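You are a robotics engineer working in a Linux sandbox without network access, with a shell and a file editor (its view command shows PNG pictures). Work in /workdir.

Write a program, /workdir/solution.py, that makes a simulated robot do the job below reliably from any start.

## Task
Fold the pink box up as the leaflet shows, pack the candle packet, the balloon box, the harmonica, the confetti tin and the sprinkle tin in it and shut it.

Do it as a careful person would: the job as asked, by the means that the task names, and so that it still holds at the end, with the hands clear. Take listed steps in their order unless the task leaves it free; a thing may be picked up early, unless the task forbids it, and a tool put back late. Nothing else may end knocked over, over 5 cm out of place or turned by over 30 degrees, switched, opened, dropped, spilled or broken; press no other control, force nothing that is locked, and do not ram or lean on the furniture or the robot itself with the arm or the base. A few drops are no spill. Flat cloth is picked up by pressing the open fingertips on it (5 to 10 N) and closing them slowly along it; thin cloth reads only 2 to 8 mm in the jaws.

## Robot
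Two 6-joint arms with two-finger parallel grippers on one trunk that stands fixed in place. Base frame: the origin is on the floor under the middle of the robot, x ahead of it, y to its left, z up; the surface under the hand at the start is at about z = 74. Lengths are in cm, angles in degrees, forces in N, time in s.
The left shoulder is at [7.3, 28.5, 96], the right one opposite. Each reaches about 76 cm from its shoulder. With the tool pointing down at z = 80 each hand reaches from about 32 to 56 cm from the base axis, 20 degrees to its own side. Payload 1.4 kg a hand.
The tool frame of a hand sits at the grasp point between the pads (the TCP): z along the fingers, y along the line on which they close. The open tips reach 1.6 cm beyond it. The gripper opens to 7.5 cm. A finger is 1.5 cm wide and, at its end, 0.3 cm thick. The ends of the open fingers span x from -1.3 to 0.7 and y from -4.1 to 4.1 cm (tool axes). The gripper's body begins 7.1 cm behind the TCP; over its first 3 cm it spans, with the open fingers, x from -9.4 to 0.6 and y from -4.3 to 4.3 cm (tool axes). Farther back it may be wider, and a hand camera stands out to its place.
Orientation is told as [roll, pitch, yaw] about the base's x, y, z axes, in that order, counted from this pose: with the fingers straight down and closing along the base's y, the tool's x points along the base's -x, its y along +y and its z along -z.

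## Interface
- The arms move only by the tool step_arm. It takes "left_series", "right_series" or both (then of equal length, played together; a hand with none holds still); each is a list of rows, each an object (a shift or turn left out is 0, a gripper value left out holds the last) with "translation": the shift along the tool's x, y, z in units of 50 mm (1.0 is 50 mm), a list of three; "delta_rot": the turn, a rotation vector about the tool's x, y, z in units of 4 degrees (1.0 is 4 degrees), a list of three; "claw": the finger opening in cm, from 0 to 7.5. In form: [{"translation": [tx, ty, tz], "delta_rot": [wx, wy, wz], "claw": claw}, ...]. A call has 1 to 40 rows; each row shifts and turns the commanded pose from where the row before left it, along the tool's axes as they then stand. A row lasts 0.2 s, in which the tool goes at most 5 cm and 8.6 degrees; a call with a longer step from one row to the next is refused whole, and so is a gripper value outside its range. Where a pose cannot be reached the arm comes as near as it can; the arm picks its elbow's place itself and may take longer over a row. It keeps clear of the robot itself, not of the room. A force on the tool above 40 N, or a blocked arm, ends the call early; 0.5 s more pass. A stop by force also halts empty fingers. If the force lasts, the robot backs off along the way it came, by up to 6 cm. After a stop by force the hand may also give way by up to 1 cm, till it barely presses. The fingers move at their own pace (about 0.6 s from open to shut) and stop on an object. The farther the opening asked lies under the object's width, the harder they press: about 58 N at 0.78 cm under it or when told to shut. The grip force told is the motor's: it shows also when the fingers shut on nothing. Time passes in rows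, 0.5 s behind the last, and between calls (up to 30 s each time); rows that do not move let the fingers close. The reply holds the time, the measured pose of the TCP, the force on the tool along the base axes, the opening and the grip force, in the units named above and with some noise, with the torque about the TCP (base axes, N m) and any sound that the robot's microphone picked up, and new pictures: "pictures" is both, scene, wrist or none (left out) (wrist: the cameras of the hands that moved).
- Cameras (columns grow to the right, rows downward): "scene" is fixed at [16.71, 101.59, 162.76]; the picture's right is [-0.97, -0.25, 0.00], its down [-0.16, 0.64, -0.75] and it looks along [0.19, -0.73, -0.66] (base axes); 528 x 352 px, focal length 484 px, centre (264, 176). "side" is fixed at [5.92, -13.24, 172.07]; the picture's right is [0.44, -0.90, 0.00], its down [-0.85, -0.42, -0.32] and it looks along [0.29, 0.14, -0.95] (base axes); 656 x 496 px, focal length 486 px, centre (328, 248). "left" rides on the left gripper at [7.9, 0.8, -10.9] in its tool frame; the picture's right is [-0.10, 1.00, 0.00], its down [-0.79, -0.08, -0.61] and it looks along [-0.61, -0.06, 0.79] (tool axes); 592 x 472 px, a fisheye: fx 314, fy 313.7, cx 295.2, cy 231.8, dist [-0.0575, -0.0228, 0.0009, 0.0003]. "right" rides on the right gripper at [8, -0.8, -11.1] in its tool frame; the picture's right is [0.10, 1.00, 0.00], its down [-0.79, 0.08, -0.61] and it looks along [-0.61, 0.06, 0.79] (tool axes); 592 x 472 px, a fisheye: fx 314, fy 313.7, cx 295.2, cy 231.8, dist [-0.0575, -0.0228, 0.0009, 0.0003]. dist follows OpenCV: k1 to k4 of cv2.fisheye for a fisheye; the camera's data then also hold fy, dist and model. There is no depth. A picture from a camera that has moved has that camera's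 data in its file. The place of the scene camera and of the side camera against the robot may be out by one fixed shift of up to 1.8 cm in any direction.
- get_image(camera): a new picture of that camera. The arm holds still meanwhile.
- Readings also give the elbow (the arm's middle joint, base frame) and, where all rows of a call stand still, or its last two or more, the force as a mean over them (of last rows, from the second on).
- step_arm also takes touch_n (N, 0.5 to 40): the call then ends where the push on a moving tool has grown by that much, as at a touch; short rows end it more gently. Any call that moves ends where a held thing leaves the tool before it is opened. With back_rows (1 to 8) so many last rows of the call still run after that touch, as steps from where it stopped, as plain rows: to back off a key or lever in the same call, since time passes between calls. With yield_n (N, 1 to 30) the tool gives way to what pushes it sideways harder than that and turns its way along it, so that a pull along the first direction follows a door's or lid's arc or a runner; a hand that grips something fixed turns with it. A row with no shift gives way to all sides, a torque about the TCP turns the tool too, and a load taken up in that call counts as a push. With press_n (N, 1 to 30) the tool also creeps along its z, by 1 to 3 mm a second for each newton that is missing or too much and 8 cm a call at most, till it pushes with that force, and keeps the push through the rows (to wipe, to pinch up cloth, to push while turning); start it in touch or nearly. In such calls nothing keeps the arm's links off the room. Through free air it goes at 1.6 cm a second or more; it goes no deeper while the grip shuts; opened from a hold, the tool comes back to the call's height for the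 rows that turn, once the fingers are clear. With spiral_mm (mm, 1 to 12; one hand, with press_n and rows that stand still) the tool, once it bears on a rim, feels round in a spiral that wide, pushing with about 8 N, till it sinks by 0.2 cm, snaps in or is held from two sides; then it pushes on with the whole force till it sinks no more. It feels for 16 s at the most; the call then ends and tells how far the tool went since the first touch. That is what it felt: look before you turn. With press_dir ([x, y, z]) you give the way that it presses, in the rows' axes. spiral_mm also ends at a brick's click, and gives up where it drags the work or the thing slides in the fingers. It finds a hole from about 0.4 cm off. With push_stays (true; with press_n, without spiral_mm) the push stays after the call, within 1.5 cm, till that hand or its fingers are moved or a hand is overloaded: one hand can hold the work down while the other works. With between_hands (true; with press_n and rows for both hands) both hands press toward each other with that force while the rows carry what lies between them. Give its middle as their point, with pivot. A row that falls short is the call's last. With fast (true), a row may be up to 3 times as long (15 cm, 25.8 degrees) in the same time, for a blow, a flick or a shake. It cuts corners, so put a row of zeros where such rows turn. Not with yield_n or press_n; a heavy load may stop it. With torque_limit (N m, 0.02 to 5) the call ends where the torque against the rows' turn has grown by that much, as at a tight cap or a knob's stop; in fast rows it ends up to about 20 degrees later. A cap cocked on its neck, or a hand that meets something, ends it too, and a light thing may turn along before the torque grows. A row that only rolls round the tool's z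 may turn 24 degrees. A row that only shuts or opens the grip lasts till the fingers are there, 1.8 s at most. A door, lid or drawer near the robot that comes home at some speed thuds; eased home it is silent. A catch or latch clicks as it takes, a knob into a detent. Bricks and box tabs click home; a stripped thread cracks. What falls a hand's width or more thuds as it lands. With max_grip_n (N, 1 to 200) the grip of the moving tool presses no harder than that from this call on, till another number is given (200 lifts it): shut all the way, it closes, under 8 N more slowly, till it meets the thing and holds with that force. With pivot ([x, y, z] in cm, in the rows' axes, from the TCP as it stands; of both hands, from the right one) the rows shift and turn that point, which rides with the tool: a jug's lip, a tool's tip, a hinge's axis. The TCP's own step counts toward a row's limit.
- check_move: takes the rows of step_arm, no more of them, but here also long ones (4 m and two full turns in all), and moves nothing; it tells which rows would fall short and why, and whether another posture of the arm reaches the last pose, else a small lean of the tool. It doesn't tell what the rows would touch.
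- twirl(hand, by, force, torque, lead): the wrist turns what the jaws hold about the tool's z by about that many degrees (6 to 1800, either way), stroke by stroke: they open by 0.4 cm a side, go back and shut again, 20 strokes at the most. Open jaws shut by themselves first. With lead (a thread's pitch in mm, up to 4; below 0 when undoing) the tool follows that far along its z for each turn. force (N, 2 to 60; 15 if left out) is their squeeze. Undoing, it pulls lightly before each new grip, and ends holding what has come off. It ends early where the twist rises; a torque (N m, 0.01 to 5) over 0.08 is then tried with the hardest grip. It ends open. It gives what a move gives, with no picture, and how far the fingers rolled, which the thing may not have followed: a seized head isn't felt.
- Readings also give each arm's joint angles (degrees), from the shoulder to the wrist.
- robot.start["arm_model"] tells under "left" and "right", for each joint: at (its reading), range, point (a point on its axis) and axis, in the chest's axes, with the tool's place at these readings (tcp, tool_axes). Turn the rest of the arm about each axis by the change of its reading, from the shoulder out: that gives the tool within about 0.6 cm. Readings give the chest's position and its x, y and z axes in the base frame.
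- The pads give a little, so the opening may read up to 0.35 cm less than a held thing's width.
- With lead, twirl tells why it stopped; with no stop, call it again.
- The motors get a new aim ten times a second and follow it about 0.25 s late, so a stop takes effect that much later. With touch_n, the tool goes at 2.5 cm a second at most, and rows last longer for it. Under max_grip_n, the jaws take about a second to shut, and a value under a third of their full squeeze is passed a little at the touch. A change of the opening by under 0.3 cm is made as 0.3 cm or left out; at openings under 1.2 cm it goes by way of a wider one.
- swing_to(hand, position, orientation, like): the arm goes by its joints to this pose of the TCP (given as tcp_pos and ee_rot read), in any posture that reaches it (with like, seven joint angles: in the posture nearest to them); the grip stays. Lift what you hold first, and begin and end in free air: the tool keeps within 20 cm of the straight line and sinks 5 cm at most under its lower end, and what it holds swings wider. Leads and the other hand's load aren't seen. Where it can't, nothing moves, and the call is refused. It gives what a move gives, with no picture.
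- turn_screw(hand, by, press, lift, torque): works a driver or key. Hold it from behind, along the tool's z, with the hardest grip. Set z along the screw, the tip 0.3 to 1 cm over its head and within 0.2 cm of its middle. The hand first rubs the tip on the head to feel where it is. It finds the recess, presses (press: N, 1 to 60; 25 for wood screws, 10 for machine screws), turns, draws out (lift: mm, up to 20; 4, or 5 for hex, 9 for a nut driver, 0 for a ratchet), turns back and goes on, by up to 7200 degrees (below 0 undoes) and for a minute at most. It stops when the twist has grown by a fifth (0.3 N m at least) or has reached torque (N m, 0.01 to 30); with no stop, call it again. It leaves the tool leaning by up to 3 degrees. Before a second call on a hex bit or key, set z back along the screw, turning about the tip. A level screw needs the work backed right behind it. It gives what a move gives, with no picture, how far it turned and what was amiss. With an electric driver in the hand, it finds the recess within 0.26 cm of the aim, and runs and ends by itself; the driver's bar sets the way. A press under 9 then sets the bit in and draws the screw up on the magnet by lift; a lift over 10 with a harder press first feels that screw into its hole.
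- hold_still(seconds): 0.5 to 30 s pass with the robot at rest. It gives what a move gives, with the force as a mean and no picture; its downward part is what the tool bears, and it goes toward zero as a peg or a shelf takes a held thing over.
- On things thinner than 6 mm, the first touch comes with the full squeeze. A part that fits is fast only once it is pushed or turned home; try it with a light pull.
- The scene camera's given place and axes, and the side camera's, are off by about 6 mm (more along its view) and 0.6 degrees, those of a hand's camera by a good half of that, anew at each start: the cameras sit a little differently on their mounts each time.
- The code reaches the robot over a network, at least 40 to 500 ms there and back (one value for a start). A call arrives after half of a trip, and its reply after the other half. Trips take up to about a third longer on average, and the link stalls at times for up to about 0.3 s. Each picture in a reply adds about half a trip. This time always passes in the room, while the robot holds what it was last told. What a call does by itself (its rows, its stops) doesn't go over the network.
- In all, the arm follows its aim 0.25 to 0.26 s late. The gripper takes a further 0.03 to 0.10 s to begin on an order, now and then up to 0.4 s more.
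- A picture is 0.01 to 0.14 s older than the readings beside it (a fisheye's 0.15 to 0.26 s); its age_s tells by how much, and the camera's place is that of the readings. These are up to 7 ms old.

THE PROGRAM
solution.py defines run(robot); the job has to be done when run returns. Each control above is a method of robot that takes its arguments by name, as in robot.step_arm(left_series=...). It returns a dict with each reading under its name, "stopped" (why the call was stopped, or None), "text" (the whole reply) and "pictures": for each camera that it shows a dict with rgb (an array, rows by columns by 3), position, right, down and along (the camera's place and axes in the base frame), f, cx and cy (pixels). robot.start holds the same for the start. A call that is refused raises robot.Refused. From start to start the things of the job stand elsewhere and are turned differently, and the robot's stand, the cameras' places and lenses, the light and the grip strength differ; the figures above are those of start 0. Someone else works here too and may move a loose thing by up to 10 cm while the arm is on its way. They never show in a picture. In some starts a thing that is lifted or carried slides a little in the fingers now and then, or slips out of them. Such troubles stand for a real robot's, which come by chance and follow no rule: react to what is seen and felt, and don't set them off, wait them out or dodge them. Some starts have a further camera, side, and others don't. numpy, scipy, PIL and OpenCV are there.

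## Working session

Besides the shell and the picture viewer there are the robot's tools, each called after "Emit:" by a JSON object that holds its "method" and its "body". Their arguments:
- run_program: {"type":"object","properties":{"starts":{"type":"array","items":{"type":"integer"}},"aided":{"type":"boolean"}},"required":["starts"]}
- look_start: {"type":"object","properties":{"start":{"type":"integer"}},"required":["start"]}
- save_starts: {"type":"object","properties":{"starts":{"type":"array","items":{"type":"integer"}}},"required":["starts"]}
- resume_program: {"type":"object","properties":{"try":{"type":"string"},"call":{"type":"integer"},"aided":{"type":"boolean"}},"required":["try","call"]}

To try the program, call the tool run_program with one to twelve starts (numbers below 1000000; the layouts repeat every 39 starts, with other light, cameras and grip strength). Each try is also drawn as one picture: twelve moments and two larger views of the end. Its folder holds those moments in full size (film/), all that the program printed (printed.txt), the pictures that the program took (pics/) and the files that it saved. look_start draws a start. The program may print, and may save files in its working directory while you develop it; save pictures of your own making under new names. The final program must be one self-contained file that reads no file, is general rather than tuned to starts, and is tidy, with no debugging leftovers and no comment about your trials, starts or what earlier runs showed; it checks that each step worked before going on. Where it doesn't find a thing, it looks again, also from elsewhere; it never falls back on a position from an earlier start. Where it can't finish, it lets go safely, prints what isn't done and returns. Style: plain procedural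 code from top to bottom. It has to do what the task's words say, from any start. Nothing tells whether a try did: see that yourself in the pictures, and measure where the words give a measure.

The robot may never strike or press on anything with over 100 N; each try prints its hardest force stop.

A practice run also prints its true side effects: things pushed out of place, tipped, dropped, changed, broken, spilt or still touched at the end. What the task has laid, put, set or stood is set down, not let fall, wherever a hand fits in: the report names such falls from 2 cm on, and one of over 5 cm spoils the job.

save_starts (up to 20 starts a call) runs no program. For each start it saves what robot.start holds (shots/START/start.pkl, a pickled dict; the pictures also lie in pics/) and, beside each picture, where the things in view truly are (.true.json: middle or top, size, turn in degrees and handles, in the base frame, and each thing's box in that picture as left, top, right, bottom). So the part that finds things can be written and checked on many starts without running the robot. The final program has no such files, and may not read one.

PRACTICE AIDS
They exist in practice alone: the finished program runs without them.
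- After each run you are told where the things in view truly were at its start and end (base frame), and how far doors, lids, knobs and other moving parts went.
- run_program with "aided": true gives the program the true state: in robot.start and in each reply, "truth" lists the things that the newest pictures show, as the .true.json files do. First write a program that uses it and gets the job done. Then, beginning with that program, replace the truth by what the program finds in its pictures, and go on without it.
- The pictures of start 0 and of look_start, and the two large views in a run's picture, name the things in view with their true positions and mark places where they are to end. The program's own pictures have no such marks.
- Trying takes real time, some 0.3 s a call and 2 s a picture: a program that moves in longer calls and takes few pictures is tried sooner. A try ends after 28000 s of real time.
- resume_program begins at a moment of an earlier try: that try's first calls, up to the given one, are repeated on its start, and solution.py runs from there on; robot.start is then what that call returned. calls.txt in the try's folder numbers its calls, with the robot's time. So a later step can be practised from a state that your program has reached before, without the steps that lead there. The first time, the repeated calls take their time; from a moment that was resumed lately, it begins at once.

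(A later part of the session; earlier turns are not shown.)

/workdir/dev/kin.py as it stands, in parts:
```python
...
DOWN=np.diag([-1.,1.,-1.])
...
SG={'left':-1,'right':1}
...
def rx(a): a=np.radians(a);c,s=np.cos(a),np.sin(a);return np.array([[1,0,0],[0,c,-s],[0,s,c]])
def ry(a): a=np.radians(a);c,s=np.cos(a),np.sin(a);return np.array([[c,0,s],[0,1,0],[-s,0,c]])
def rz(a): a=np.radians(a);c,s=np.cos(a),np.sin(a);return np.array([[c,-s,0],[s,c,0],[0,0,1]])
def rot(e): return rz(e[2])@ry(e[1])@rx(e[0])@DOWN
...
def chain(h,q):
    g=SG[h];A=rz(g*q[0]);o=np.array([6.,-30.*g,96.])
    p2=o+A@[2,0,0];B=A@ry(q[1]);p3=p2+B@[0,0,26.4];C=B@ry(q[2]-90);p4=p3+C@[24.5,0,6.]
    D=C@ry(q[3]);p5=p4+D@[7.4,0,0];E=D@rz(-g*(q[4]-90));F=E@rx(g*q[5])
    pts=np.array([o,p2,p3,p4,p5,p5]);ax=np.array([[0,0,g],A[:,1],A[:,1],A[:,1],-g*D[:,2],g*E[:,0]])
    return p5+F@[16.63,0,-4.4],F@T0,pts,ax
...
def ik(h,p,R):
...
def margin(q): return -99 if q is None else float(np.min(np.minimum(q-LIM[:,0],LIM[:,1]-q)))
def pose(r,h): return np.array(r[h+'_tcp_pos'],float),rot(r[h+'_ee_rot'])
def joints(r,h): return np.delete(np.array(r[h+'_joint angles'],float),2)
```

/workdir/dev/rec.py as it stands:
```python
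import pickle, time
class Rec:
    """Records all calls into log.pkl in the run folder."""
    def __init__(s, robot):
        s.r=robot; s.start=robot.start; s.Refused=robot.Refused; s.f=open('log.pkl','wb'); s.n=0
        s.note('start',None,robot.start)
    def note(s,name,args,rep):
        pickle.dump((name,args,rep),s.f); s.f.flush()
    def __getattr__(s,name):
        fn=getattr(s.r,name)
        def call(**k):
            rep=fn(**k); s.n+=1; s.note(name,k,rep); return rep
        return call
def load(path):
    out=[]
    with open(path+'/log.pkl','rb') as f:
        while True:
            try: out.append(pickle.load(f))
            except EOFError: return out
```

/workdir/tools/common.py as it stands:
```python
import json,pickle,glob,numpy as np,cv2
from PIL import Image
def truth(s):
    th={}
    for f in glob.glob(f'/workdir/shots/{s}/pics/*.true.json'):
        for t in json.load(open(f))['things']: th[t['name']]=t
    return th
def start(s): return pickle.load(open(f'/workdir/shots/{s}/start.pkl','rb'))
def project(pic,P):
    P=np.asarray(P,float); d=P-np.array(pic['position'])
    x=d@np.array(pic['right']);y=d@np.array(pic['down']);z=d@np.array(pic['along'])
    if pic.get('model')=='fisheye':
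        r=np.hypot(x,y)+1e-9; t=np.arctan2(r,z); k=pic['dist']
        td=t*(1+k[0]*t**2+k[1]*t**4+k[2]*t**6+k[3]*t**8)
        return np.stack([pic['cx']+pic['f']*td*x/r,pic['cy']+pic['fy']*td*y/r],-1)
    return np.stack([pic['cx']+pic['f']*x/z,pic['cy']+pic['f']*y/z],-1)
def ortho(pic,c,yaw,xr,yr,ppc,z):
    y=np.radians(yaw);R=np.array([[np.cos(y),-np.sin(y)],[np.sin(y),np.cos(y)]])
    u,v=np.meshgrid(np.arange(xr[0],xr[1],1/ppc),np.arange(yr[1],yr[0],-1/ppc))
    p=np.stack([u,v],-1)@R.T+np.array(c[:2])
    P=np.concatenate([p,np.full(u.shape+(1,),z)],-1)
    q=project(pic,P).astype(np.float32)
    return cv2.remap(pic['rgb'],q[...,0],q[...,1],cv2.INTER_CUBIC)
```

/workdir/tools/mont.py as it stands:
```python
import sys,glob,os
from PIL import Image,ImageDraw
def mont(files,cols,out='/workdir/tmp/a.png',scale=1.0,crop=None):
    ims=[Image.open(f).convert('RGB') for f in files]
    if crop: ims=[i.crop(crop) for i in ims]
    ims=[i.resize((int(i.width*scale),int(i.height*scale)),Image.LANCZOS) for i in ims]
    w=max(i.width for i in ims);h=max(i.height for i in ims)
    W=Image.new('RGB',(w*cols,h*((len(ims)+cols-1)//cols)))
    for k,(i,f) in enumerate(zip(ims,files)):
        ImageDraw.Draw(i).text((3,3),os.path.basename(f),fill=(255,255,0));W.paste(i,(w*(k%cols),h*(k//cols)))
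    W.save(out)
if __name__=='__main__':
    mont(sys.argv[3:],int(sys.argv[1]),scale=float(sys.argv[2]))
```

View /workdir/tmp/a.png

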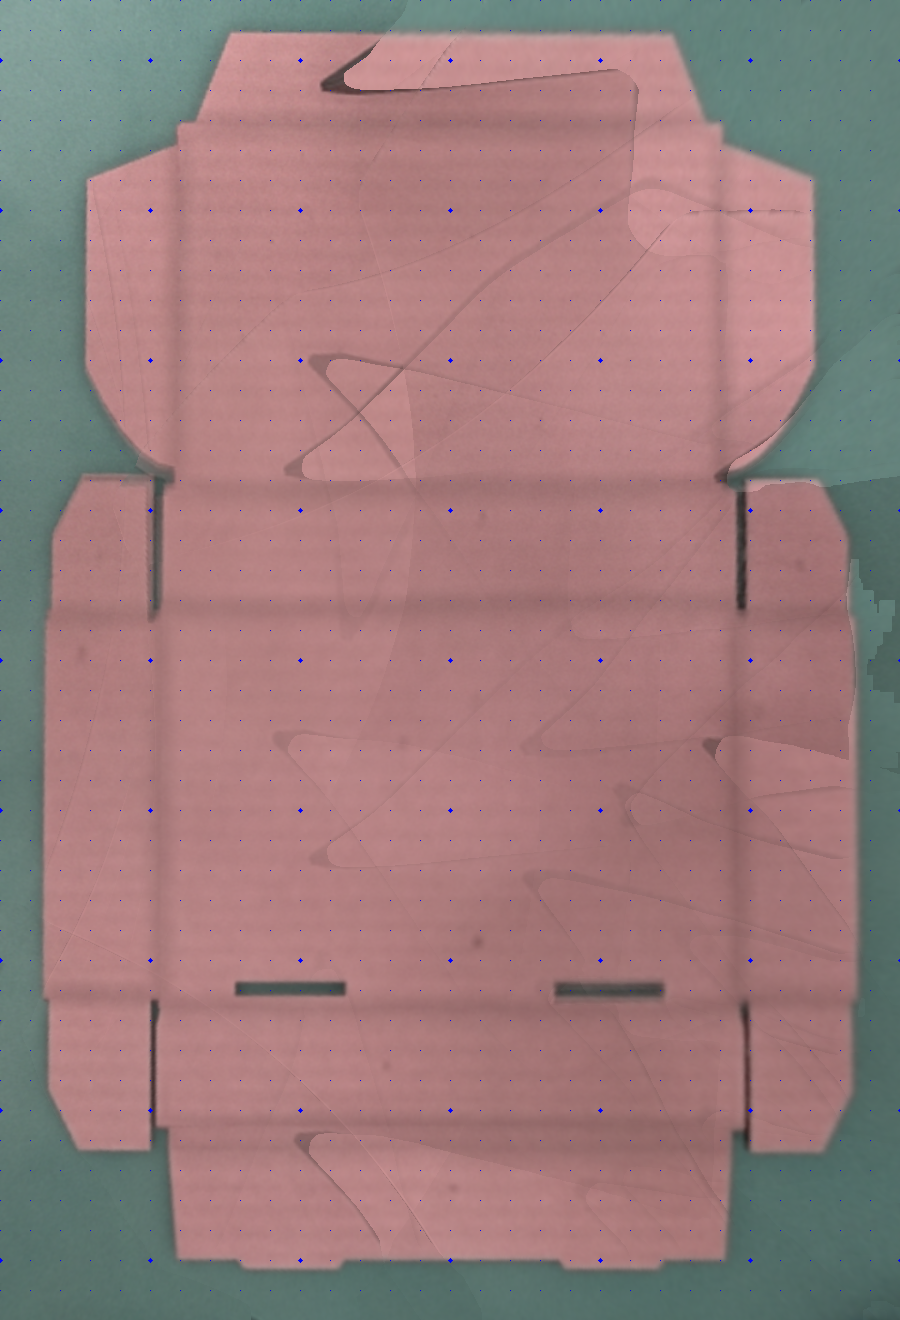

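```bash
cd /workdir
cat > tools/t4.py <<'E'
from common import *
rows=[]
for s in [0,1,2,3]:
    d=start(s);r=[]
    for h,cs in [('left',[(218,212),(378,200)]),('right',[(210,200),(372,212)])]:
        p=d['pictures'][h]
        for c in cs: r.append(cv2.resize(p['rgb'][c[1]-30:c[1]+30,c[0]-30:c[0]+30],None,fx=5,fy=5,interpolation=cv2.INTER_CUBIC))
        R=__import__('scipy.spatial.transform').spatial.transform.Rotation.from_euler('xyz',d[h+'_ee_rot'],degrees=True).as_matrix()@np.diag([-1,1,-1])
        print(s,h,p['f'],p['fy'],p['cx'],p['cy'],p['dist'],np.round(R.T@(p['position']-d[h+'_tcp_pos']),2),np.round(R.T@p['along'],3),np.round(R.T@p['right'],3))
    rows.append(np.hstack(r))
Image.fromarray(np.clip(np.vstack(rows)*1.5,0,255).astype(np.uint8)).save('/workdir/tmp/a.png')
E
cd tools; python3 t4.py
```

```text
0 left 314.0 313.7 295.2 231.8 [-0.0575 -0.0228  0.0009  0.0003] [  7.92   0.69 -10.94] [-0.607 -0.061  0.792] [-0.099  0.995  0.001]
0 right 314.0 313.7 295.2 231.8 [-0.0575 -0.0228  0.0009  0.0003] [  8.1   -0.87 -10.99] [-0.608  0.059  0.791] [0.097 0.995 0.   ]
1 left 314.0 313.7 295.2 231.8 [-0.0575 -0.0228  0.0009  0.0003] [  8.09   0.82 -11.13] [-0.608 -0.06   0.791] [-0.098  0.995  0.   ]
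1 right 314.0 313.7 295.2 231.8 [-0.0575 -0.0228  0.0009  0.0003] [  8.07  -0.71 -11.04] [-0.609  0.06   0.791] [0.098 0.995 0.001]
2 left 314.0 313.7 295.2 231.8 [-0.0575 -0.0228  0.0009  0.0003] [  8.     0.73 -11.14] [-0.61 -0.06  0.79] [-0.097  0.995  0.001]
2 right 314.0 313.7 295.2 231.8 [-0.0575 -0.0228  0.0009  0.0003] [  7.96  -0.82 -11.  ] [-0.609  0.059  0.791] [0.098 0.995 0.001]
3 left 314.0 313.7 295.2 231.8 [-0.0575 -0.0228  0.0009  0.0003] [  8.07   0.85 -11.11] [-0.609 -0.06   0.791] [-0.097  0.995  0.   ]
3 right 314.0 313.7 295.2 231.8 [-0.0575 -0.0228  0.0009  0.0003] [  8.08  -0.74 -11.04] [-0.609  0.059  0.791] [0.098 0.995 0.001]
```

View /workdir/tmp/a.png

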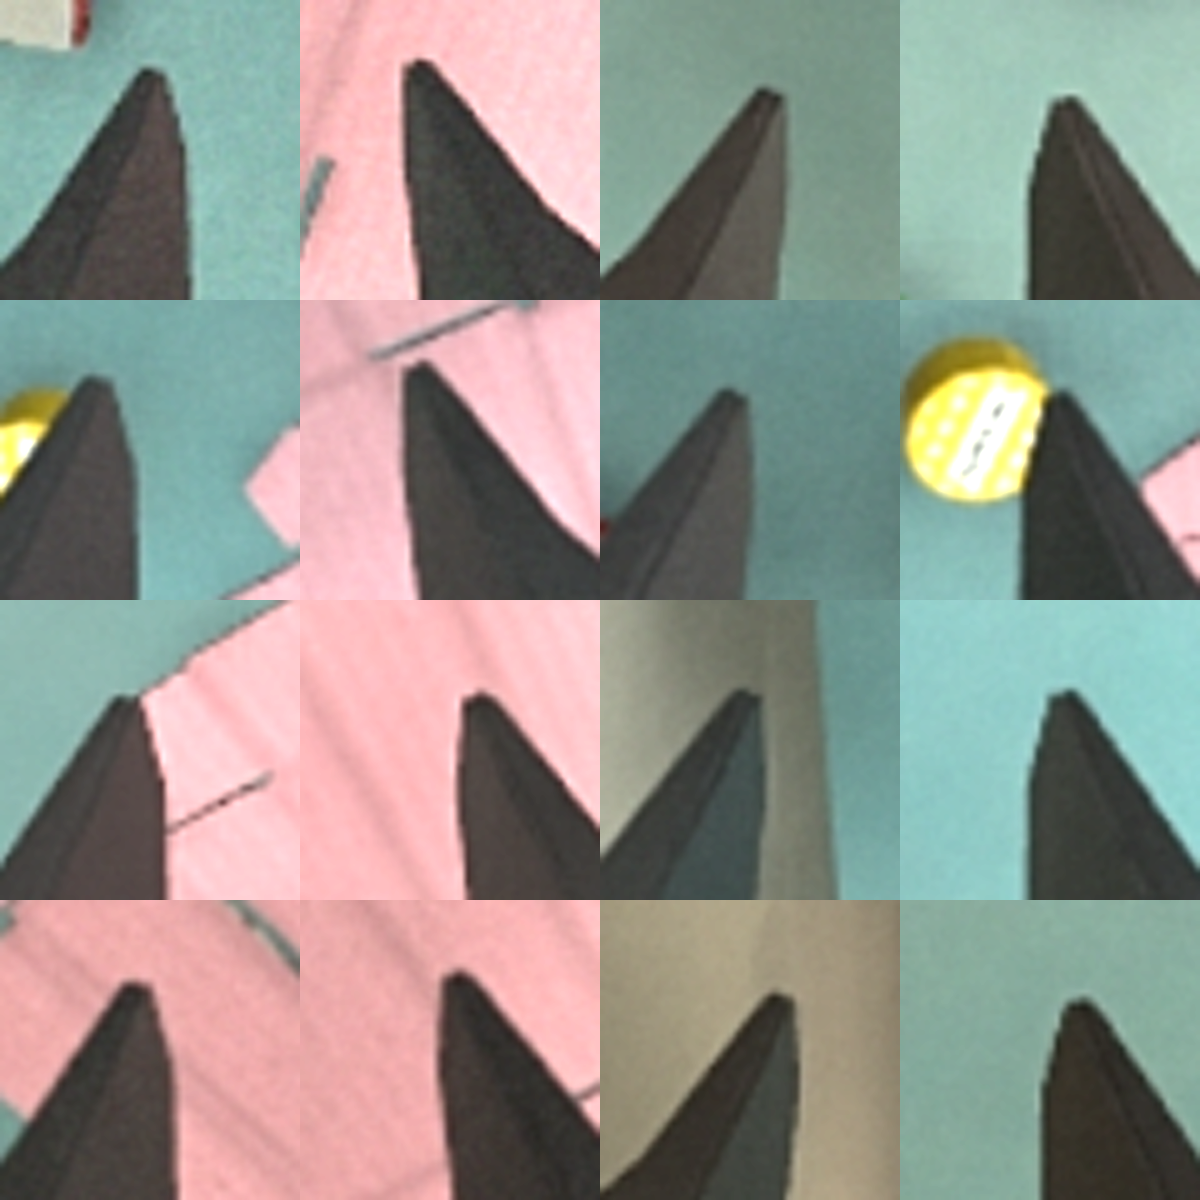

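```bash
cd /workdir; cat > dev/box.py <<'E'
import numpy as np,cv2
from scipy.spatial.transform import Rotation as Ro
from scipy.optimize import least_squares
from scipy.ndimage import map_coordinates
from kin import *
THICK=.26
def mirror(half): return half+[(-x,y) for x,y in half[::-1]]
# name: parent, a point of the crease, its direction, outline
PANELS={'base':(None,(0,0),(1,0),mirror([(9.65,-6.65),(9.65,6.65)])),
 'front':('base',(0,-6.65),(-1,0),mirror([(9.75,-6.65),(9.75,-10.57)])),
 'top':('front',(0,-10.57),(-1,0),mirror([(9.35,-10.57),(9.35,-11.24)])),
 'inner':('top',(0,-11.24),(-1,0),mirror([(9.3,-11.24),(9.1,-14.95),(7.1,-14.95),(6.9,-15.28),(3.8,-15.28),(3.6,-14.95)])),
 'back':('base',(0,6.65),(1,0),mirror([(9.55,6.65),(9.55,10.57)])),
 'lid':('back',(0,10.57),(1,0),mirror([(9.1,10.57),(9.1,22.89)])),
 'flap':('lid',(0,22.89),(1,0),mirror([(8.45,22.89),(7.35,25.9)]))}
for s,k in ((-1,'L'),(1,'R')):
    m=lambda pts:[(s*x,y) for x,y in pts]
    PANELS['side'+k]=('base',(s*9.65,0),(0,-s),m([(9.65,-6.33),(13.55,-6.33),(13.55,6.33),(9.65,6.33)]))
    PANELS['fear'+k]=('side'+k,(0,-6.33),(-1,0),m([(9.95,-6.33),(9.95,-11.25),(12.4,-11.25),(13.35,-9.4),(13.35,-6.33)]))
    PANELS['bear'+k]=('side'+k,(0,6.33),(1,0),m([(9.9,6.33),(13.3,6.33),(13.3,8.9),(12.3,10.85),(9.9,10.85)]))
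    PANELS['wing'+k]=('lid',(s*9.22,0),(0,-s),m([(9.1,11.1),(10.2,11.7),(11.3,13.),(12.1,14.7),(12.1,21.05),(9.1,22.2)]))
def frame(R=np.eye(3),p=(0,0,0)):
    T=np.eye(4);T[:3,:3]=R;T[:3,3]=p;return T
def put(T,P): return np.asarray(P,float)@T[:3,:3].T+T[:3,3]
def inv(T): return frame(T[:3,:3].T,-T[:3,:3].T@T[:3,3])
def turn(v): return Ro.from_rotvec(np.radians(v)).as_matrix()
def fold(ang):
    T={}
    for n,(par,p,a,_) in PANELS.items():
        if par is None: T[n]=np.eye(4);continue
        R=turn(np.array([*a,0])*ang.get(n,0.));p=np.array([*p,THICK/2]);T[n]=T[par]@frame(R,p-R@p)
    return T
def proj(pic,T,P):
    d=(P-T[:3,3])@T[:3,:3]
    x,y,z=d[...,0],d[...,1],d[...,2]
    if pic.get('model')=='fisheye':
        r=np.hypot(x,y)+1e-9; t=np.minimum(np.arctan2(r,z),1.45); k=pic['dist']
        td=t*(1+k[0]*t**2+k[1]*t**4+k[2]*t**6+k[3]*t**8)
        return np.stack([pic['cx']+pic['f']*td*x/r,pic['cy']+pic['fy']*td*y/r],-1)
    return np.stack([pic['cx']+pic['f']*x/z,pic['cy']+pic['f']*y/z],-1)
def rays(pic,q):
    q=np.asarray(q,float);x=(q[...,0]-pic['cx'])/pic['f'];y=(q[...,1]-pic['cy'])/pic.get('fy',pic['f'])
    if pic.get('model')!='fisheye': return np.stack([x,y,np.ones_like(x)],-1)
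    r=np.hypot(x,y)+1e-9;t=r.copy();k=pic['dist']
    for _ in range(12): t=r/(1+k[0]*t**2+k[1]*t**4+k[2]*t**6+k[3]*t**8);t=np.minimum(t,1.45)
    return np.stack([np.sin(t)*x/r,np.sin(t)*y/r,np.cos(t)],-1)
def cam(pic):
    u,_,v=np.linalg.svd(np.array([pic['right'],pic['down'],pic['along']],float).T)
    return frame(u@v,pic['position'])
def rim():
    out={}
    for n,(_,_,_,poly) in PANELS.items():
        poly=np.array(poly);area=np.sum(poly[:,0]*np.roll(poly[:,1],-1)-poly[:,1]*np.roll(poly[:,0],-1))
        if area<0: poly=poly[::-1]
        P=[];D=[];ring=[]
        for a,b in zip(poly,np.roll(poly,-1,0)):
            l=np.linalg.norm(b-a);k=max(1,int(l/.45))
            ring+=[a+(b-a)*i/k for i in range(k)]
            if l>1: P+=[a+(b-a)*(i+.5)/k for i in range(k)];D+=[(b-a)/l]*k
        out[n]=(np.array(ring),np.array(P),np.array(D))
    return out
RIM=rim()
def lift(P,z): return np.c_[P,np.full(len(P),z)]
def silhouette(pic,C,F):
    mask=np.zeros(pic['rgb'].shape[:2],np.uint8)
    for n,(ring,_,_) in RIM.items():
        for z in (0,THICK/2,THICK):
            cv2.fillPoly(mask,[np.round(proj(pic,C,put(F[n],lift(ring,z)))*16).astype(np.int32)],1,shift=4)
    return mask
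def pinkness(rgb):
    f=cv2.GaussianBlur(rgb.astype(np.float32),(0,0),.8)
    return f[...,0]-f[...,1]
def edges(pic,C,ang,w):
    """Silhouette points of the model with the pink edge found across each."""
    F=fold(ang);mask=silhouette(pic,C,F);f=pic.setdefault('pink',pinkness(pic['rgb']));out=[]
    for name,(_,P,D) in RIM.items():
        P3=lift(P,THICK);D3=lift(D,0);N3=np.c_[D[:,1],-D[:,0],np.zeros(len(P))];c=put(inv(F[name]),C[:3,3])
        P3[(((c-P3)*N3).sum(1)>0)==(c[2]>0),2]=0.
        at=lambda X:proj(pic,C,put(F[name],X))
        q=at(P3);t=at(P3+.1*D3)-q;t/=np.linalg.norm(t,axis=1)[:,None]+1e-9;n=np.c_[t[:,1],-t[:,0]]
        sm=lambda d:map_coordinates(mask,(q+d*n).T[::-1],order=0,cval=1)
        a,b=(sm(3)|sm(6)),(sm(-3)|sm(-6));n[a>b]*=-1;use=a!=b
        s=np.arange(-w-4,w+4.01,.5);xy=q[:,None]+s[None,:,None]*n[:,None]
        v=map_coordinates(f,[xy[...,1],xy[...,0]],order=1)
        g=(v[:,:-4]-v[:,4:])[:,5:-5];k=np.clip(g.argmax(1),1,g.shape[1]-2);i=np.arange(len(P))
        d=np.minimum(g[i,k-1]-2*g[i,k]+g[i,k+1],-1e-3);off=s[k+7]+.5*np.clip(.5*(g[i,k-1]-g[i,k+1])/d,-1,1)
        ok=use&(v[i,k+1]>15)&(v[i,k+13]<-10)
        if ok.any(): out.append((name,P3[ok],(q+off[:,None]*n)[ok],n[ok]))
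    return out
def nudge(C,x): return frame(turn(x[3:6])@C[:3,:3],C[:3,3]+x[:3])
def misfit(pic,C,ang,found):
    F=fold(ang)
    return np.concatenate([((proj(pic,C,put(F[name],P))-q)*n).sum(1) for name,P,q,n in found]+[np.zeros(0)])
def fit(pic,C,ang,free={},widths=(25,20,12,6,4,3),sp=2.,sr=4.):
    x=np.zeros(6+len(free));sig=np.r_[[sp]*3,[sr]*3,list(free.values())]
    cur=lambda x:(nudge(C,x),{**ang,**{n:ang.get(n,0)+v for n,v in zip(free,x[6:])}})
    for w in widths:
        found=edges(pic,*cur(x),w)
        r=least_squares(lambda x:np.r_[misfit(pic,*cur(x),found),2*x/sig],x,loss='soft_l1',f_scale=w/6);x=r.x
    e=misfit(pic,*cur(x),found)
    return (*cur(x),found,e)
def draw(pic,C,ang,found=()):
    im=pic['rgb'].copy();F=fold(ang)
    for n,(ring,_,_) in RIM.items():
        cv2.polylines(im,[np.round(proj(pic,C,put(F[n],lift(ring,THICK/2)))*16).astype(np.int32)],True,(0,0,255),1,cv2.LINE_AA,4)
    for _,_,q,_ in found:
        for a in q: cv2.circle(im,tuple(int(round(v)) for v in a),1,(255,255,0),-1)
    return im
MOUNT={h:frame(np.linalg.qr(np.array([[.098*g,.995,0],[-.788,.078*g,-.611],[-.609,.06*g,.791]]).T)[0],(8.03,-.78*g,-11.05)) for h,g in SG.items()}
for h in SG:
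    R=MOUNT[h][:3,:3];R*=np.sign([R[1,0],-R[0,1],R[2,2]])
def tip_pixels(pic,h):
    g=cv2.GaussianBlur(pic['rgb'].astype(np.float32).max(2),(0,0),.7);out=[]
    for cx,cy in {'left':[(217,197),(378,185)],'right':[(213,186),(374,198)]}[h]:
        w=cv2.resize(g[cy-24:cy+40,cx-32:cx+32],None,fx=4,fy=4,interpolation=cv2.INTER_CUBIC)
        dark=np.percentile(w[200:],15);m=w<(dark+np.median(w[:120]))/2
        n,lab,st,_=cv2.connectedComponentsWithStats(m.astype(np.uint8));k=1+st[1:,4].argmax()
        v,u=np.nonzero(lab==k);top=v<v.min()+12
        out.append([cx-32+(u[top].mean()+.5)/4-.5,cy-24+(v[top].mean()+.5)/4-.5])
    return np.array(out)
E
cat > tools/t5.py <<'E'
import sys;sys.path.insert(0,'/workdir/dev')
from box import *;from common import start
for h in SG:
    A=[]
    for s in range(39):
        p=start(s)['pictures'][h]
        try: q=tip_pixels(p,h)
        except Exception as e: continue
        d=rays(p,q)@MOUNT[h][:3,:3].T;A.append(np.r_[q.ravel(),np.linalg.norm(q[0]-q[1]),d.ravel()])
    A=np.array(A);m=np.median(A,0);ok=np.abs(A[:,4]-m[4])<9;print(h,ok.sum(),np.round(A[ok].mean(0)[:5],2),np.round(A[ok].std(0)[:5],2))
    d=A[ok].mean(0)[5:].reshape(2,3);c=MOUNT[h][:3,3]
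    for z in (1.3,1.5,1.6): print(np.round(c+d*((z-c[2])/d[:,2])[:,None],2).tolist())
E
cd tools; python3 t5.py
cat > /workdir/solution.py <<'E'
import sys; sys.path.insert(0,'/workdir/dev')
from kin import *; from rec import Rec
def run(robot):
    robot=Rec(robot); s=robot.start
    cmd={h:pose(s,h) for h in SG}
    def go(h,p,R,pic='none',claw=None):
        p0,R0=cmd[h];p=np.array(p,float);rv=Ro.from_matrix(R0.T@R).as_rotvec()
        n=int(max(2,np.ceil(np.linalg.norm(p-p0)/3),np.ceil(np.degrees(np.linalg.norm(rv))/8)))
        rows=[]
        for i in range(n):
            Ri=R0@Ro.from_rotvec(rv*i/n).as_matrix()
            rows.append({'translation':list(Ri.T@(p-p0)/n/5),'delta_rot':list(np.degrees(rv)/n/4)})
        if claw is not None: rows[0]['claw']=claw
        rows+= [{}]*3
        robot.note('cmd',h,(p,R))
        r=robot.step_arm(**{h+'_series':rows},pictures=pic);cmd[h]=(p,R)
        if r['stopped']: print(r['stopped'])
        return r
    th={t['name']:t for t in s['truth']};b=th['pink box'];B=rz(b['yaw']);c=np.array(b['centre']);c[2]=74
    rng=np.random.default_rng(1)
    go('right',[30,-35,95],rot([0,0,0]))
    for h in ['left','right']:
        k=0
        while k<24:
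            p=c+B@rng.uniform([-10,-10,7],[8,10,14]);az=np.degrees(np.arctan2(p[1]+30*SG[h],p[0]-6))
            R=rz(az)@rx(rng.uniform(-35,35))@ry(rng.uniform(-45,15))@rz(rng.uniform(-80,80))@DOWN
            if margin(ik(h,p,R))<12 or (p+R@[8,0,-11])[2]<85 or (p+R@[-9,0,-8])[2]<83: continue
            go(h,p,R,'wrist');k+=1
        go(h,[30,-40*SG[h],95],rot([0,0,0]))
E
```

```text
left 34 [214.35 200.7  375.93 187.13 162.15] [4.76 4.04 4.76 4.37 3.9 ]
[[0.78, -3.79, 1.3], [0.78, 3.81, 1.3]]
[[0.66, -3.87, 1.5], [0.66, 3.86, 1.5]]
[[0.6, -3.9, 1.6], [0.6, 3.89, 1.6]]
right 34 [212.75 187.44 377.46 201.09 165.28] [4.88 3.8  4.74 3.51 4.26]
[[0.76, -3.9, 1.3], [0.77, 3.87, 1.3]]
[[0.64, -3.95, 1.5], [0.65, 3.94, 1.5]]
[[0.58, -3.97, 1.6], [0.59, 3.98, 1.6]]
```

Emit:
{"method": "run_program", "body": {"starts": [35,29], "aided": true}}

```text
start 35: the program ran to its end; ended at 158 s after 51 calls; force stops 0; side effects: none; picture: runs/007_start35/film.png
truly, at the start (base frame, cm): pink box middle [40.7, 4.7, 74.1], turned 14.0 degrees; candle packet middle [32.0, -19.2, 74.8], turned -130.0 degrees; pink box inside top [40.6, 4.9, 74.3], turned 14.0 degrees; balloon box middle [42.7, -21.8, 74.9], turned 4.0 degrees; harmonica middle [38.5, -31.6, 74.8], turned -1.0 degrees; confetti tin middle [59.4, -16.5, 74.8], turned 159.0 degrees; sprinkle tin middle [50.8, -19.1, 74.9], turned -72.0 degrees; pink box left side middle [29.4, 1.9, 74.1], turned to 0.0 degrees (shut 90.0, open 0.0); pink box left back ear middle [27.4, 10.2, 74.1], turned to 0.0 degrees (shut 90.0, open 0.0); pink box left front ear middle [31.6, -6.6, 74.1], turned to 0.0 degrees (shut 90.0, open 0.0); pink box back wall middle [38.6, 13.1, 74.1], turned to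 -0.0 degrees (shut 90.0, open 0.0); pink box front wall middle [42.8, -3.7, 74.1], turned to -0.0 degrees (shut 90.0, open 0.0); pink box left lid wing middle [26.2, 18.6, 74.1], turned to 0.0 degrees (shut 90.0, open 0.0); pink box wall top middle [43.3, -5.9, 74.1], turned to -0.0 degrees (shut 90.0, open 0.0); pink box inner wall middle [43.9, -8.1, 74.1], turned to 0.0 degrees (shut 90.0, open 0.0); pink box lid middle [36.6, 20.9, 74.1], turned to -0.0 degrees (shut 90.0, open 0.0)
truly, at the end (base frame, cm): pink box middle [40.7, 4.7, 74.1], turned 14.0 degrees; candle packet middle [32.0, -19.2, 74.8], turned -130.0 degrees; pink box inside top [40.6, 4.9, 74.3], turned 14.0 degrees; balloon box middle [42.7, -21.8, 74.9], turned 4.0 degrees; harmonica middle [38.5, -31.6, 74.8], turned -1.0 degrees; confetti tin middle [59.4, -16.5, 74.8], turned 159.0 degrees; sprinkle tin middle [50.8, -19.1, 74.9], turned -72.0 degrees; pink box lid flap middle [34.7, 28.4, 74.1], turned to 0.0 degrees (shut 90.0, open 0.0); pink box lid middle [36.6, 20.9, 74.1], turned to -0.0 degrees (shut 90.0, open 0.0); pink box left lid wing middle [26.2, 18.6, 74.1], turned to 0.0 degrees (shut 90.0, open 0.0); pink box right lid wing middle [46.9, 23.8, 74.1], turned to 0.0 degrees (shut 90.0, open 0.0); pink box back wall middle [38.6, 13.1, 74.1], turned to -0.0 degrees (shut 90.0, open 0.0); pink box left back ear middle [27.4, 10.2, 74.1], turned to 0.0 degrees (shut 90.0, open 0.0); pink box right back ear middle [49.8, 15.8, 74.1], turned to 0.0 degrees (shut 90.0, open 0.0); pink box left front ear middle [31.6, -6.6, 74.1], turned to 0.0 degrees (shut 90.0, open 0.0); pink box inner wall middle [43.9, -8.1, 74.1], turned to 0.0 degrees (shut 90.0, open 0.0)
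truly, parts that move: pink box left side turns from 90 (shut) to 0 (open) degrees: 0 at the start, 0 to 0 on the way, 0 at the end; pink box left back ear turns from 90 (shut) to 0 (open) degrees: 0 at the start, 0 to 0 on the way, 0 at the end; pink box left front ear turns from 90 (shut) to 0 (open) degrees: 0 at the start, 0 to 0 on the way, 0 at the end; pink box back wall turns from 90 (shut) to 0 (open) degrees: -0 at the start, -0 to -0 on the way, -0 at the end; pink box front wall turns from 90 (shut) to 0 (open) degrees: -0 at the start, -0 to -0 on the way, -0 at the end; pink box left lid wing turns from 90 (shut) to 0 (open) degrees: 0 at the start, 0 to 0 on the way, 0 at the end; pink box wall top turns from 90 (shut) to 0 (open) degrees: -0 at the start, -0 to -0 on the way, -0 at the end; pink box inner wall turns from 90 (shut) to 0 (open) degrees: 0 at the start, 0 to 0 on the way, 0 at the end

start 29: the program ran to its end; ended at 166 s after 51 calls; force stops 0; side effects: none; picture: runs/007_start29/film.png
truly, at the start (base frame, cm): pink box middle [38.6, 8.0, 74.1], turned 23.0 degrees; candle packet middle [37.0, -23.8, 74.8], turned 62.0 degrees; pink box inside top [38.5, 8.1, 74.3], turned 23.0 degrees; balloon box middle [44.8, -15.0, 74.9], turned 171.0 degrees; harmonica middle [25.4, -13.9, 74.8], turned -43.0 degrees; confetti tin middle [34.0, -14.5, 74.8], turned -162.0 degrees; sprinkle tin middle [58.5, -3.7, 74.9], turned 11.0 degrees; pink box left side middle [27.9, 3.4, 74.1], turned to 0.0 degrees (shut 90.0, open 0.0); pink box left back ear middle [24.5, 11.3, 74.1], turned to 0.0 degrees (shut 90.0, open 0.0); pink box left front ear middle [31.4, -4.6, 74.1], turned to 0.0 degrees (shut 90.0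, open 0.0); pink box back wall middle [35.1, 15.9, 74.1], turned to -0.0 degrees (shut 90.0, open 0.0); pink box left lid wing middle [22.1, 19.4, 74.1], turned to 0.0 degrees (shut 90.0, open 0.0); pink box front wall middle [42.0, 0.1, 74.1], turned to -0.0 degrees (shut 90.0, open 0.0); pink box wall top middle [42.9, -2.0, 74.1], turned to -0.0 degrees (shut 90.0, open 0.0); pink box lid middle [31.9, 23.3, 74.1], turned to -0.0 degrees (shut 90.0, open 0.0); pink box inner wall middle [43.8, -4.1, 74.1], turned to 0.0 degrees (shut 90.0, open 0.0)
truly, at the end (base frame, cm): pink box middle [38.6, 8.0, 74.1], turned 23.0 degrees; candle packet middle [37.0, -23.8, 74.8], turned 62.0 degrees; pink box inside top [38.5, 8.1, 74.3], turned 23.0 degrees; balloon box middle [44.8, -15.0, 74.9], turned 171.0 degrees; harmonica middle [25.4, -13.9, 74.8], turned -43.0 degrees; confetti tin middle [34.0, -14.5, 74.8], turned -162.0 degrees; sprinkle tin middle [58.5, -3.7, 74.9], turned 11.0 degrees; pink box lid flap middle [28.9, 30.4, 74.1], turned to 0.0 degrees (shut 90.0, open 0.0); pink box right lid wing middle [41.6, 27.8, 74.1], turned to 0.0 degrees (shut 90.0, open 0.0); pink box lid middle [31.9, 23.3, 74.1], turned to -0.0 degrees (shut 90.0, open 0.0); pink box left lid wing middle [22.1, 19.4, 74.1], turned to 0.0 degrees (shut 90.0, open 0.0); pink box back wall middle [35.1, 15.9, 74.1], turned to -0.0 degrees (shut 90.0, open 0.0); pink box right back ear middle [45.8, 20.4, 74.1], turned to 0.0 degrees (shut 90.0, open 0.0); pink box left back ear middle [24.5, 11.3, 74.1], turned to 0.0 degrees (shut 90.0, open 0.0); leaflet middle [66.1, 29.7, 87.3], turned -77.0 degrees; pink box right side middle [49.2, 12.6, 74.1], turned to 0.0 degrees (shut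 90.0, open 0.0)
truly, parts that move: pink box left side turns from 90 (shut) to 0 (open) degrees: 0 at the start, 0 to 0 on the way, 0 at the end; pink box left back ear turns from 90 (shut) to 0 (open) degrees: 0 at the start, 0 to 0 on the way, 0 at the end; pink box left front ear turns from 90 (shut) to 0 (open) degrees: 0 at the start, 0 to 0 on the way, 0 at the end; pink box back wall turns from 90 (shut) to 0 (open) degrees: -0 at the start, -0 to -0 on the way, -0 at the end; pink box left lid wing turns from 90 (shut) to 0 (open) degrees: 0 at the start, 0 to 0 on the way, 0 at the end; pink box front wall turns from 90 (shut) to 0 (open) degrees: -0 at the start, -0 to -0 on the way, -0 at the end; pink box wall top turns from 90 (shut) to 0 (open) degrees: -0 at the start, -0 to -0 on the way, -0 at the end; pink box lid turns from 90 (shut) to 0 (open) degrees: -0 at the start, -0 to -0 on the way, -0 at the end
```

```bash
cd /workdir; cat > tools/t6.py <<'E'
import sys;sys.path.insert(0,'/workdir/dev')
from box import *;from rec import load
import pickle,time
out={}
for run in ['007_start35','007_start29']:
    L=load('/workdir/runs/'+run);b=[t for t in L[0][2]['truth'] if t['name']=='pink box'][0]
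    B=frame(rz(b['yaw']),[*b['centre'][:2],74]);D={'left':[],'right':[]};prev={h:joints(L[0][2],h) for h in SG}
    for n,a,r in L:
        if n=='cmd': h=a;cmd=r
        if n=='step_arm':
            q=ik(h,*pose(r,h));e=dict(q=q,qc=ik(h,*cmd),dq=q-prev[h],F=np.r_[r[h+'_mean force'],np.array(r[h+'_moment'])*100]);prev[h]=q
            if h in r.get('pictures',{}):
                pic=r['pictures'][h];t=time.time();C0=inv(B)@cam(pic);C,_,found,res=fit(pic,C0,{})
                e.update(C=C,n=len(res),rms=np.sqrt(np.mean(res**2)) if len(res) else 9,read=cam(pic),tips=tip_pixels(pic,h),M=inv(frame(*pose(r,h)[::-1]))@cam(pic))
            D[h].append(e)
    out[run]=(B,D)
    for h in SG:
        print(run,h,[(e['n'],round(float(e['rms']),1)) for e in D[h] if 'C' in e],time.time()-t)
        print(np.round(np.mean([e['M'][:3,3] for e in D[h] if 'C' in e],0),2),np.round(np.std([e['M'][:3,3] for e in D[h] if 'C' in e],0),3),np.round(np.std([e['tips'].ravel() for e in D[h] if 'C' in e],0),2))
pickle.dump(out,open('/workdir/tmp/cal.pkl','wb'))
E
python3 tools/t6.py
cat > tools/t7.py <<'E'
import sys;sys.path.insert(0,'/workdir/dev')
from box import *
import pickle
np.set_printoptions(precision=2,suppress=True,linewidth=160)
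out=pickle.load(open('/workdir/tmp/cal.pkl','rb'))
def grav(h,q):
    p,R,pts,ax=chain(h,q)
    ms=[(1.2,(pts[1]+pts[2])/2,1),(1.0,(pts[2]+pts[3])/2,2),(.45,(pts[3]+pts[4])/2,3),(.4,pts[4],4),(.8,p+R@[-3.5,0,-11],5)]
    return np.array([sum(np.cross(c-pts[j],[0,0,-9.81*m])@ax[j] for m,c,k in ms if k>=j)/100 for j in range(6)])
for run,(B,D) in out.items():
  for h in SG:
    E=D[h]
    # friction
    d=np.array([e['qc']-e['q'] for e in E]);sg=np.sign([e['dq'] for e in E]);G=np.array([grav(h,e['q']) for e in E]);tau=np.array([jac(h,e['q']).T@e['F']/100 for e in E])
    print(run,h)
    for j in range(6):
        ok=np.abs([e['dq'][j] for e in E])>2
        A=np.c_[np.ones(len(E)),sg[:,j],sg[:,j]*abs(G[:,j]),G[:,j]][ok];c=np.linalg.lstsq(A,d[ok,j],rcond=1e-6)[0]
        A2=A[:,:2];c2=np.linalg.lstsq(A2,d[ok,j],rcond=None)[0]
        k=np.polyfit(np.radians(d[:,j]),tau[:,j],1)
        print('  J',j+1,c,'res %.2f'%np.std(d[ok,j]-A@c),c2,'%.2f'%np.std(d[ok,j]-A2@c2),'K',k,'G %.1f +- %.1f'%(G[:,j].mean(),G[:,j].std()))
    E=[e for e in E if 'C' in e and e['n']>110 and e['rms']<1]
    TIP=np.array([0,0,1.5])
    for mode in ['off','off+sag','off+sag+dir','off+sag+gs']:
        def res(x):
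            o=[]
            for e in E:
                q=e['q']+x[:6];g=grav(h,e['q'])
                if 'sag' in mode: q=q+x[15:21]*g
                if 'dir' in mode: q=q+x[21:27]*np.sign(e['dq'])
                if 'gs' in mode: q=q+x[21:27]*np.tanh(g/.05)
                C=inv(B@frame(rz(x[14]),[x[12],x[13],0]))@frame(*fk(h,q)[::-1])@MOUNT[h]@frame(turn(x[9:12]),x[6:9])
                t=put(inv(MOUNT[h]),TIP)
                o.append(np.r_[(put(C,t)-put(e['C'],t))*10,np.degrees(Ro.from_matrix(C[:3,:3]@e['C'][:3,:3].T).as_rotvec())*3])
            return np.array(o)
        r=least_squares(lambda x:np.r_[res(x).ravel(),x/np.r_[[3]*6,[.3]*3,[.4]*3,.05,.05,.3,[1]*12]],np.zeros(27),loss='soft_l1');x=r.x
        print(' ',mode,len(E),'mm/deg',np.sqrt((res(x)**2).mean(0))/[1,1,1,3,3,3],'off',x[:6],'mount',x[6:12],'sag',x[15:21],x[21:])
E
python3 tools/t7.py
```

```text
007_start35 left [(186, 0.7), (183, 0.5), (179, 0.6), (92, 0.4), (166, 0.4), (151, 0.7), (146, 0.5), (217, 0.5), (151, 0.5), (156, 0.5), (158, 0.7), (109, 0.3), (107, 0.3), (153, 0.6), (156, 0.4), (75, 0.4), (180, 0.5), (102, 0.3), (153, 0.5), (112, 0.2), (119, 0.8), (115, 0.6), (191, 0.5), (149, 0.6)] 0.18633294105529785
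[  8.04   0.73 -11.13] [0.058 0.026 0.028] [0.16 0.25 2.47 2.44]
007_start35 right [(125, 0.4), (178, 0.7), (142, 0.5), (133, 0.8), (180, 0.6), (211, 0.7), (183, 0.5), (227, 0.6), (171, 0.5), (137, 0.4), (180, 0.6), (194, 0.7), (130, 0.6), (110, 0.3), (129, 0.4), (193, 0.7), (101, 0.5), (190, 0.6), (93, 0.3), (141, 0.4), (157, 0.5), (197, 0.5), (213, 0.6), (188, 0.7)] 0.18690872192382812
[  8.    -0.8  -10.91] [0.044 0.083 0.033] [6.21 8.37 6.39 4.98]
007_start29 left [(189, 0.6), (177, 0.6), (178, 0.7), (98, 0.4), (164, 0.4), (156, 0.7), (147, 0.5), (217, 0.5), (159, 0.6), (170, 0.5), (173, 0.7), (115, 0.3), (109, 0.3), (161, 0.7), (162, 0.5), (80, 0.3), (132, 0.4), (182, 0.6), (105, 0.3), (156, 0.5), (111, 0.2), (140, 0.8), (115, 0.5), (201, 0.5)] 0.1736290454864502
[  8.06   0.76 -11.12] [0.036 0.031 0.024] [5.72 1.16 4.41 5.74]
007_start29 right [(151, 0.5), (121, 0.4), (191, 0.8), (183, 0.6), (145, 0.8), (199, 0.5), (211, 0.7), (197, 0.5), (240, 0.6), (166, 0.4), (130, 0.3), (168, 0.5), (178, 0.6), (128, 0.5), (119, 0.6), (121, 0.4), (201, 0.7), (103, 0.3), (137, 0.4), (182, 0.4), (199, 0.6), (221, 0.6), (198, 0.7), (198, 0.5)] 0.17409372329711914
[  8.08  -0.79 -11.05] [0.04  0.058 0.029] [5.3  6.22 2.5  1.03]
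007_start35 left
  J 1 [0.   0.16 0.   0.  ] res 0.15 [0.   0.16] 0.15 K [-6.02  0.01] G 0.0 +- 0.0
  J 2 [ 0.14  0.37  0.03 -0.01] res 0.35 [0.06 0.68] 0.36 K [8.78 0.  ] G 9.3 +- 1.9
  J 3 [ 0.32 -1.05  0.31 -0.06] res 0.41 [-0.02  0.55] 0.42 K [-35.06   0.03] G 5.1 +- 0.3
  J 4 [-0.13  0.18  0.5  -0.03] res 0.41 [-0.22  0.39] 0.42 K [18.99  0.14] G 0.4 +- 0.3
  J 5 [ 0.08  0.26  0.89 -0.09] res 0.13 [0.05 0.39] 0.15 K [-0.08 -0.  ] G 0.0 +- 0.2
  J 6 [ 0.02  0.44 -0.6  -0.93] res 0.22 [0.03 0.43] 0.22 K [-1.83 -0.02] G -0.0 +- 0.0
  off 19 mm/deg [1.36 1.3  0.62 0.25 0.32 0.26] off [ 0.05  0.11  0.27 -0.23 -0.11 -4.06] mount [-0.26  0.23 -0.17 -0.16 -0.    0.16] sag [0. 0. 0. 0. 0. 0.] [0. 0. 0. 0. 0. 0.]
  off+sag 19 mm/deg [1.27 1.34 0.61 0.22 0.32 0.26] off [ 0.06  0.21 -0.27 -0.24 -0.08 -4.02] mount [-0.26  0.21 -0.14 -0.15 -0.01  0.15] sag [ 0.   -0.02  0.1   0.26  0.35  0.14] [0. 0. 0. 0. 0. 0.]
  off+sag+dir 19 mm/deg [1.11 1.03 0.49 0.23 0.33 0.25] off [ 0.07  0.3  -0.63 -0.3  -0.08 -4.03] mount [-0.26  0.25 -0.19 -0.19 -0.    0.16] sag [-0.   -0.01  0.16  0.22  0.17  0.01] [-0.12 -0.08 -0.02  0.01 -0.09 -0.07]
  off+sag+gs 19 mm/deg [1.29 1.32 0.6  0.22 0.32 0.26] off [ 0.06  0.21 -0.21 -0.21 -0.08 -4.03] mount [-0.26  0.21 -0.14 -0.16 -0.02  0.15] sag [ 0.   -0.02  0.08  0.21  0.35  0.  ] [ 0.    0.02 -0.02  0.03 -0.01  0.16]
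007_start35 right
  J 1 [0.01 0.23 0.   0.  ] res 0.15 [0.01 0.23] 0.15 K [-14.77   0.04] G 0.0 +- 0.0
  J 2 [-1.8   0.16  0.03  0.19] res 0.43 [0.11 0.63] 0.57 K [3.25 0.08] G 9.8 +- 2.0
  J 3 [ 3.65  0.65 -0.08 -0.76] res 0.54 [-0.22  0.38] 0.59 K [-33.21   0.03] G 5.1 +- 0.3
  J 4 [ 0.16  0.4  -0.35 -0.47] res 0.37 [-0.01  0.31] 0.41 K [23.27  0.13] G 0.4 +- 0.4
  J 5 [-0.08  0.55 -2.32 -1.48] res 0.26 [-0.02  0.42] 0.28 K [ 2.36 -0.03] G 0.0 +- 0.1
  J 6 [ 0.11  0.5  -0.18 -0.28] res 0.19 [0.12 0.5 ] 0.19 K [-3.9   0.01] G -0.0 +- 0.0
  off 21 mm/deg [1.01 1.8  1.11 0.26 0.26 0.43] off [-0.23  1.06 -0.54  1.51  1.49  1.3 ] mount [-0.34 -0.06 -0.96 -0.06  0.13  0.3 ] sag [0. 0. 0. 0. 0. 0.] [0. 0. 0. 0. 0. 0.]
  off+sag 21 mm/deg [0.89 1.78 1.1  0.3  0.25 0.42] off [-0.26  0.99 -1.47  1.48  1.52  1.33] mount [-0.38 -0.12 -0.82 -0.04  0.15  0.34] sag [ 0.   -0.01  0.16  0.52  0.    0.18] [0. 0. 0. 0. 0. 0.]
  off+sag+dir 21 mm/deg [0.8  1.   1.14 0.26 0.21 0.42] off [-0.23  1.52 -1.72  1.45  1.59  1.45] mount [-0.36 -0.05 -0.94 -0.11  0.17  0.36] sag [ 0.   -0.02  0.14  0.53  0.2  -0.13] [-0.2  -0.01  0.    0.05 -0.01 -0.07]
  off+sag+gs 21 mm/deg [0.95 1.72 1.11 0.29 0.24 0.42] off [-0.27  0.92 -1.23  1.46  1.52  1.33] mount [-0.37 -0.12 -0.85 -0.03  0.16  0.35] sag [-0.   -0.    0.12  0.39 -0.11  0.03] [ 0.    0.1  -0.13  0.13  0.04  0.12]
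007_start29 left
  J 1 [-0.03  0.32  0.    0.  ] res 0.23 [-0.03  0.32] 0.23 K [-5.92  0.03] G 0.0 +- 0.0
  J 2 [ 0.    0.    0.05 -0.  ] res 0.43 [0.06 0.46] 0.44 K [7.21 0.03] G 8.5 +- 2.0
  J 3 [-0.9  -0.84  0.26  0.23] res 0.34 [0.16 0.39] 0.35 K [-35.5    0.22] G 5.0 +- 0.4
  J 4 [-0.11  0.21  0.67  0.34] res 0.27 [-0.12  0.39] 0.29 K [11.54  0.14] G 0.4 +- 0.3
  J 5 [ 0.03  0.37 -0.28 -1.17] res 0.17 [0.01 0.46] 0.21 K [ 0.47 -0.02] G 0.0 +- 0.2
  J 6 [ 0.08  0.42 -3.09 -0.25] res 0.15 [0.07 0.36] 0.16 K [-1.52  0.  ] G -0.0 +- 0.0
  off 20 mm/deg [1.67 1.78 0.87 0.33 0.23 0.31] off [-1.49  0.41 -0.31  1.7  -1.85 -1.13] mount [-0.19 -0.39 -0.3  -0.3   0.01  0.11] sag [0. 0. 0. 0. 0. 0.] [0. 0. 0. 0. 0. 0.]
  off+sag 20 mm/deg [1.6  1.84 0.67 0.31 0.2  0.31] off [-1.47  0.93 -1.05  1.8  -1.79 -1.05] mount [-0.17 -0.43 -0.25 -0.31 -0.01  0.09] sag [-0.   -0.04  0.07  0.45  0.28 -0.02] [0. 0. 0. 0. 0. 0.]
  off+sag+dir 20 mm/deg [1.29 1.37 0.62 0.35 0.21 0.33] off [-1.42  1.26 -1.57  1.66 -1.75 -0.93] mount [-0.2  -0.35 -0.34 -0.38 -0.02  0.08] sag [-0.   -0.05  0.17  0.41  0.02 -0.19] [-0.16 -0.08 -0.03  0.06 -0.09 -0.03]
  off+sag+gs 20 mm/deg [1.6  1.83 0.67 0.31 0.2  0.31] off [-1.46  0.86 -0.89  1.76 -1.79 -1.04] mount [-0.17 -0.42 -0.26 -0.3  -0.01  0.08] sag [-0.   -0.05  0.06  0.33  0.29 -0.01] [ 0.    0.09 -0.1   0.07 -0.01 -0.03]
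007_start29 right
  J 1 [-0.04  0.14  0.    0.  ] res 0.15 [-0.04  0.14] 0.15 K [3.52 0.03] G 0.0 +- 0.0
  J 2 [ 0.45 -0.42  0.11 -0.06] res 0.55 [-0.09  0.65] 0.60 K [2.26 0.09] G 9.9 +- 1.9
  J 3 [ 3.65  4.53 -0.83 -0.71] res 0.47 [0.13 0.36] 0.50 K [-39.32   0.16] G 5.1 +- 0.3
  J 4 [ 0.02  0.03  0.31 -0.45] res 0.36 [-0.23  0.26] 0.40 K [10.74  0.15] G 0.4 +- 0.4
  J 5 [-0.16  0.7  -2.35  0.47] res 0.35 [-0.04  0.36] 0.39 K [-1.78 -0.01] G 0.0 +- 0.1
  J 6 [ 0.07  0.48 -2.03 -2.27] res 0.21 [0.08 0.46] 0.22 K [-1.93 -0.01] G -0.0 +- 0.0
  off 23 mm/deg [1.   1.7  0.94 0.28 0.25 0.45] off [-0.25  0.7  -0.02  0.61  0.96  1.36] mount [ 0.18 -0.2  -0.64 -0.4   0.29  0.15] sag [0. 0. 0. 0. 0. 0.] [0. 0. 0. 0. 0. 0.]
  off+sag 23 mm/deg [0.87 1.65 0.93 0.29 0.26 0.44] off [-0.25  0.07  0.09  0.52  0.97  1.39] mount [ 0.16 -0.26 -0.51 -0.36  0.3   0.16] sag [0.   0.03 0.   0.46 0.21 0.16] [0. 0. 0. 0. 0. 0.]
  off+sag+dir 23 mm/deg [0.78 1.04 0.85 0.26 0.24 0.45] off [-0.21  0.49 -0.61  0.53  1.03  1.52] mount [ 0.16 -0.15 -0.58 -0.43  0.29  0.16] sag [ 0.    0.02  0.11  0.26  0.38 -0.11] [-0.19 -0.03  0.03  0.04 -0.02 -0.02]
  off+sag+gs 23 mm/deg [0.93 1.61 0.92 0.29 0.25 0.44] off [-0.26  0.1   0.17  0.48  0.96  1.37] mount [ 0.17 -0.26 -0.53 -0.35  0.31  0.16] sag [ 0.    0.04 -0.03  0.34  0.17  0.02] [0.   0.01 0.02 0.14 0.03 0.09]
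```

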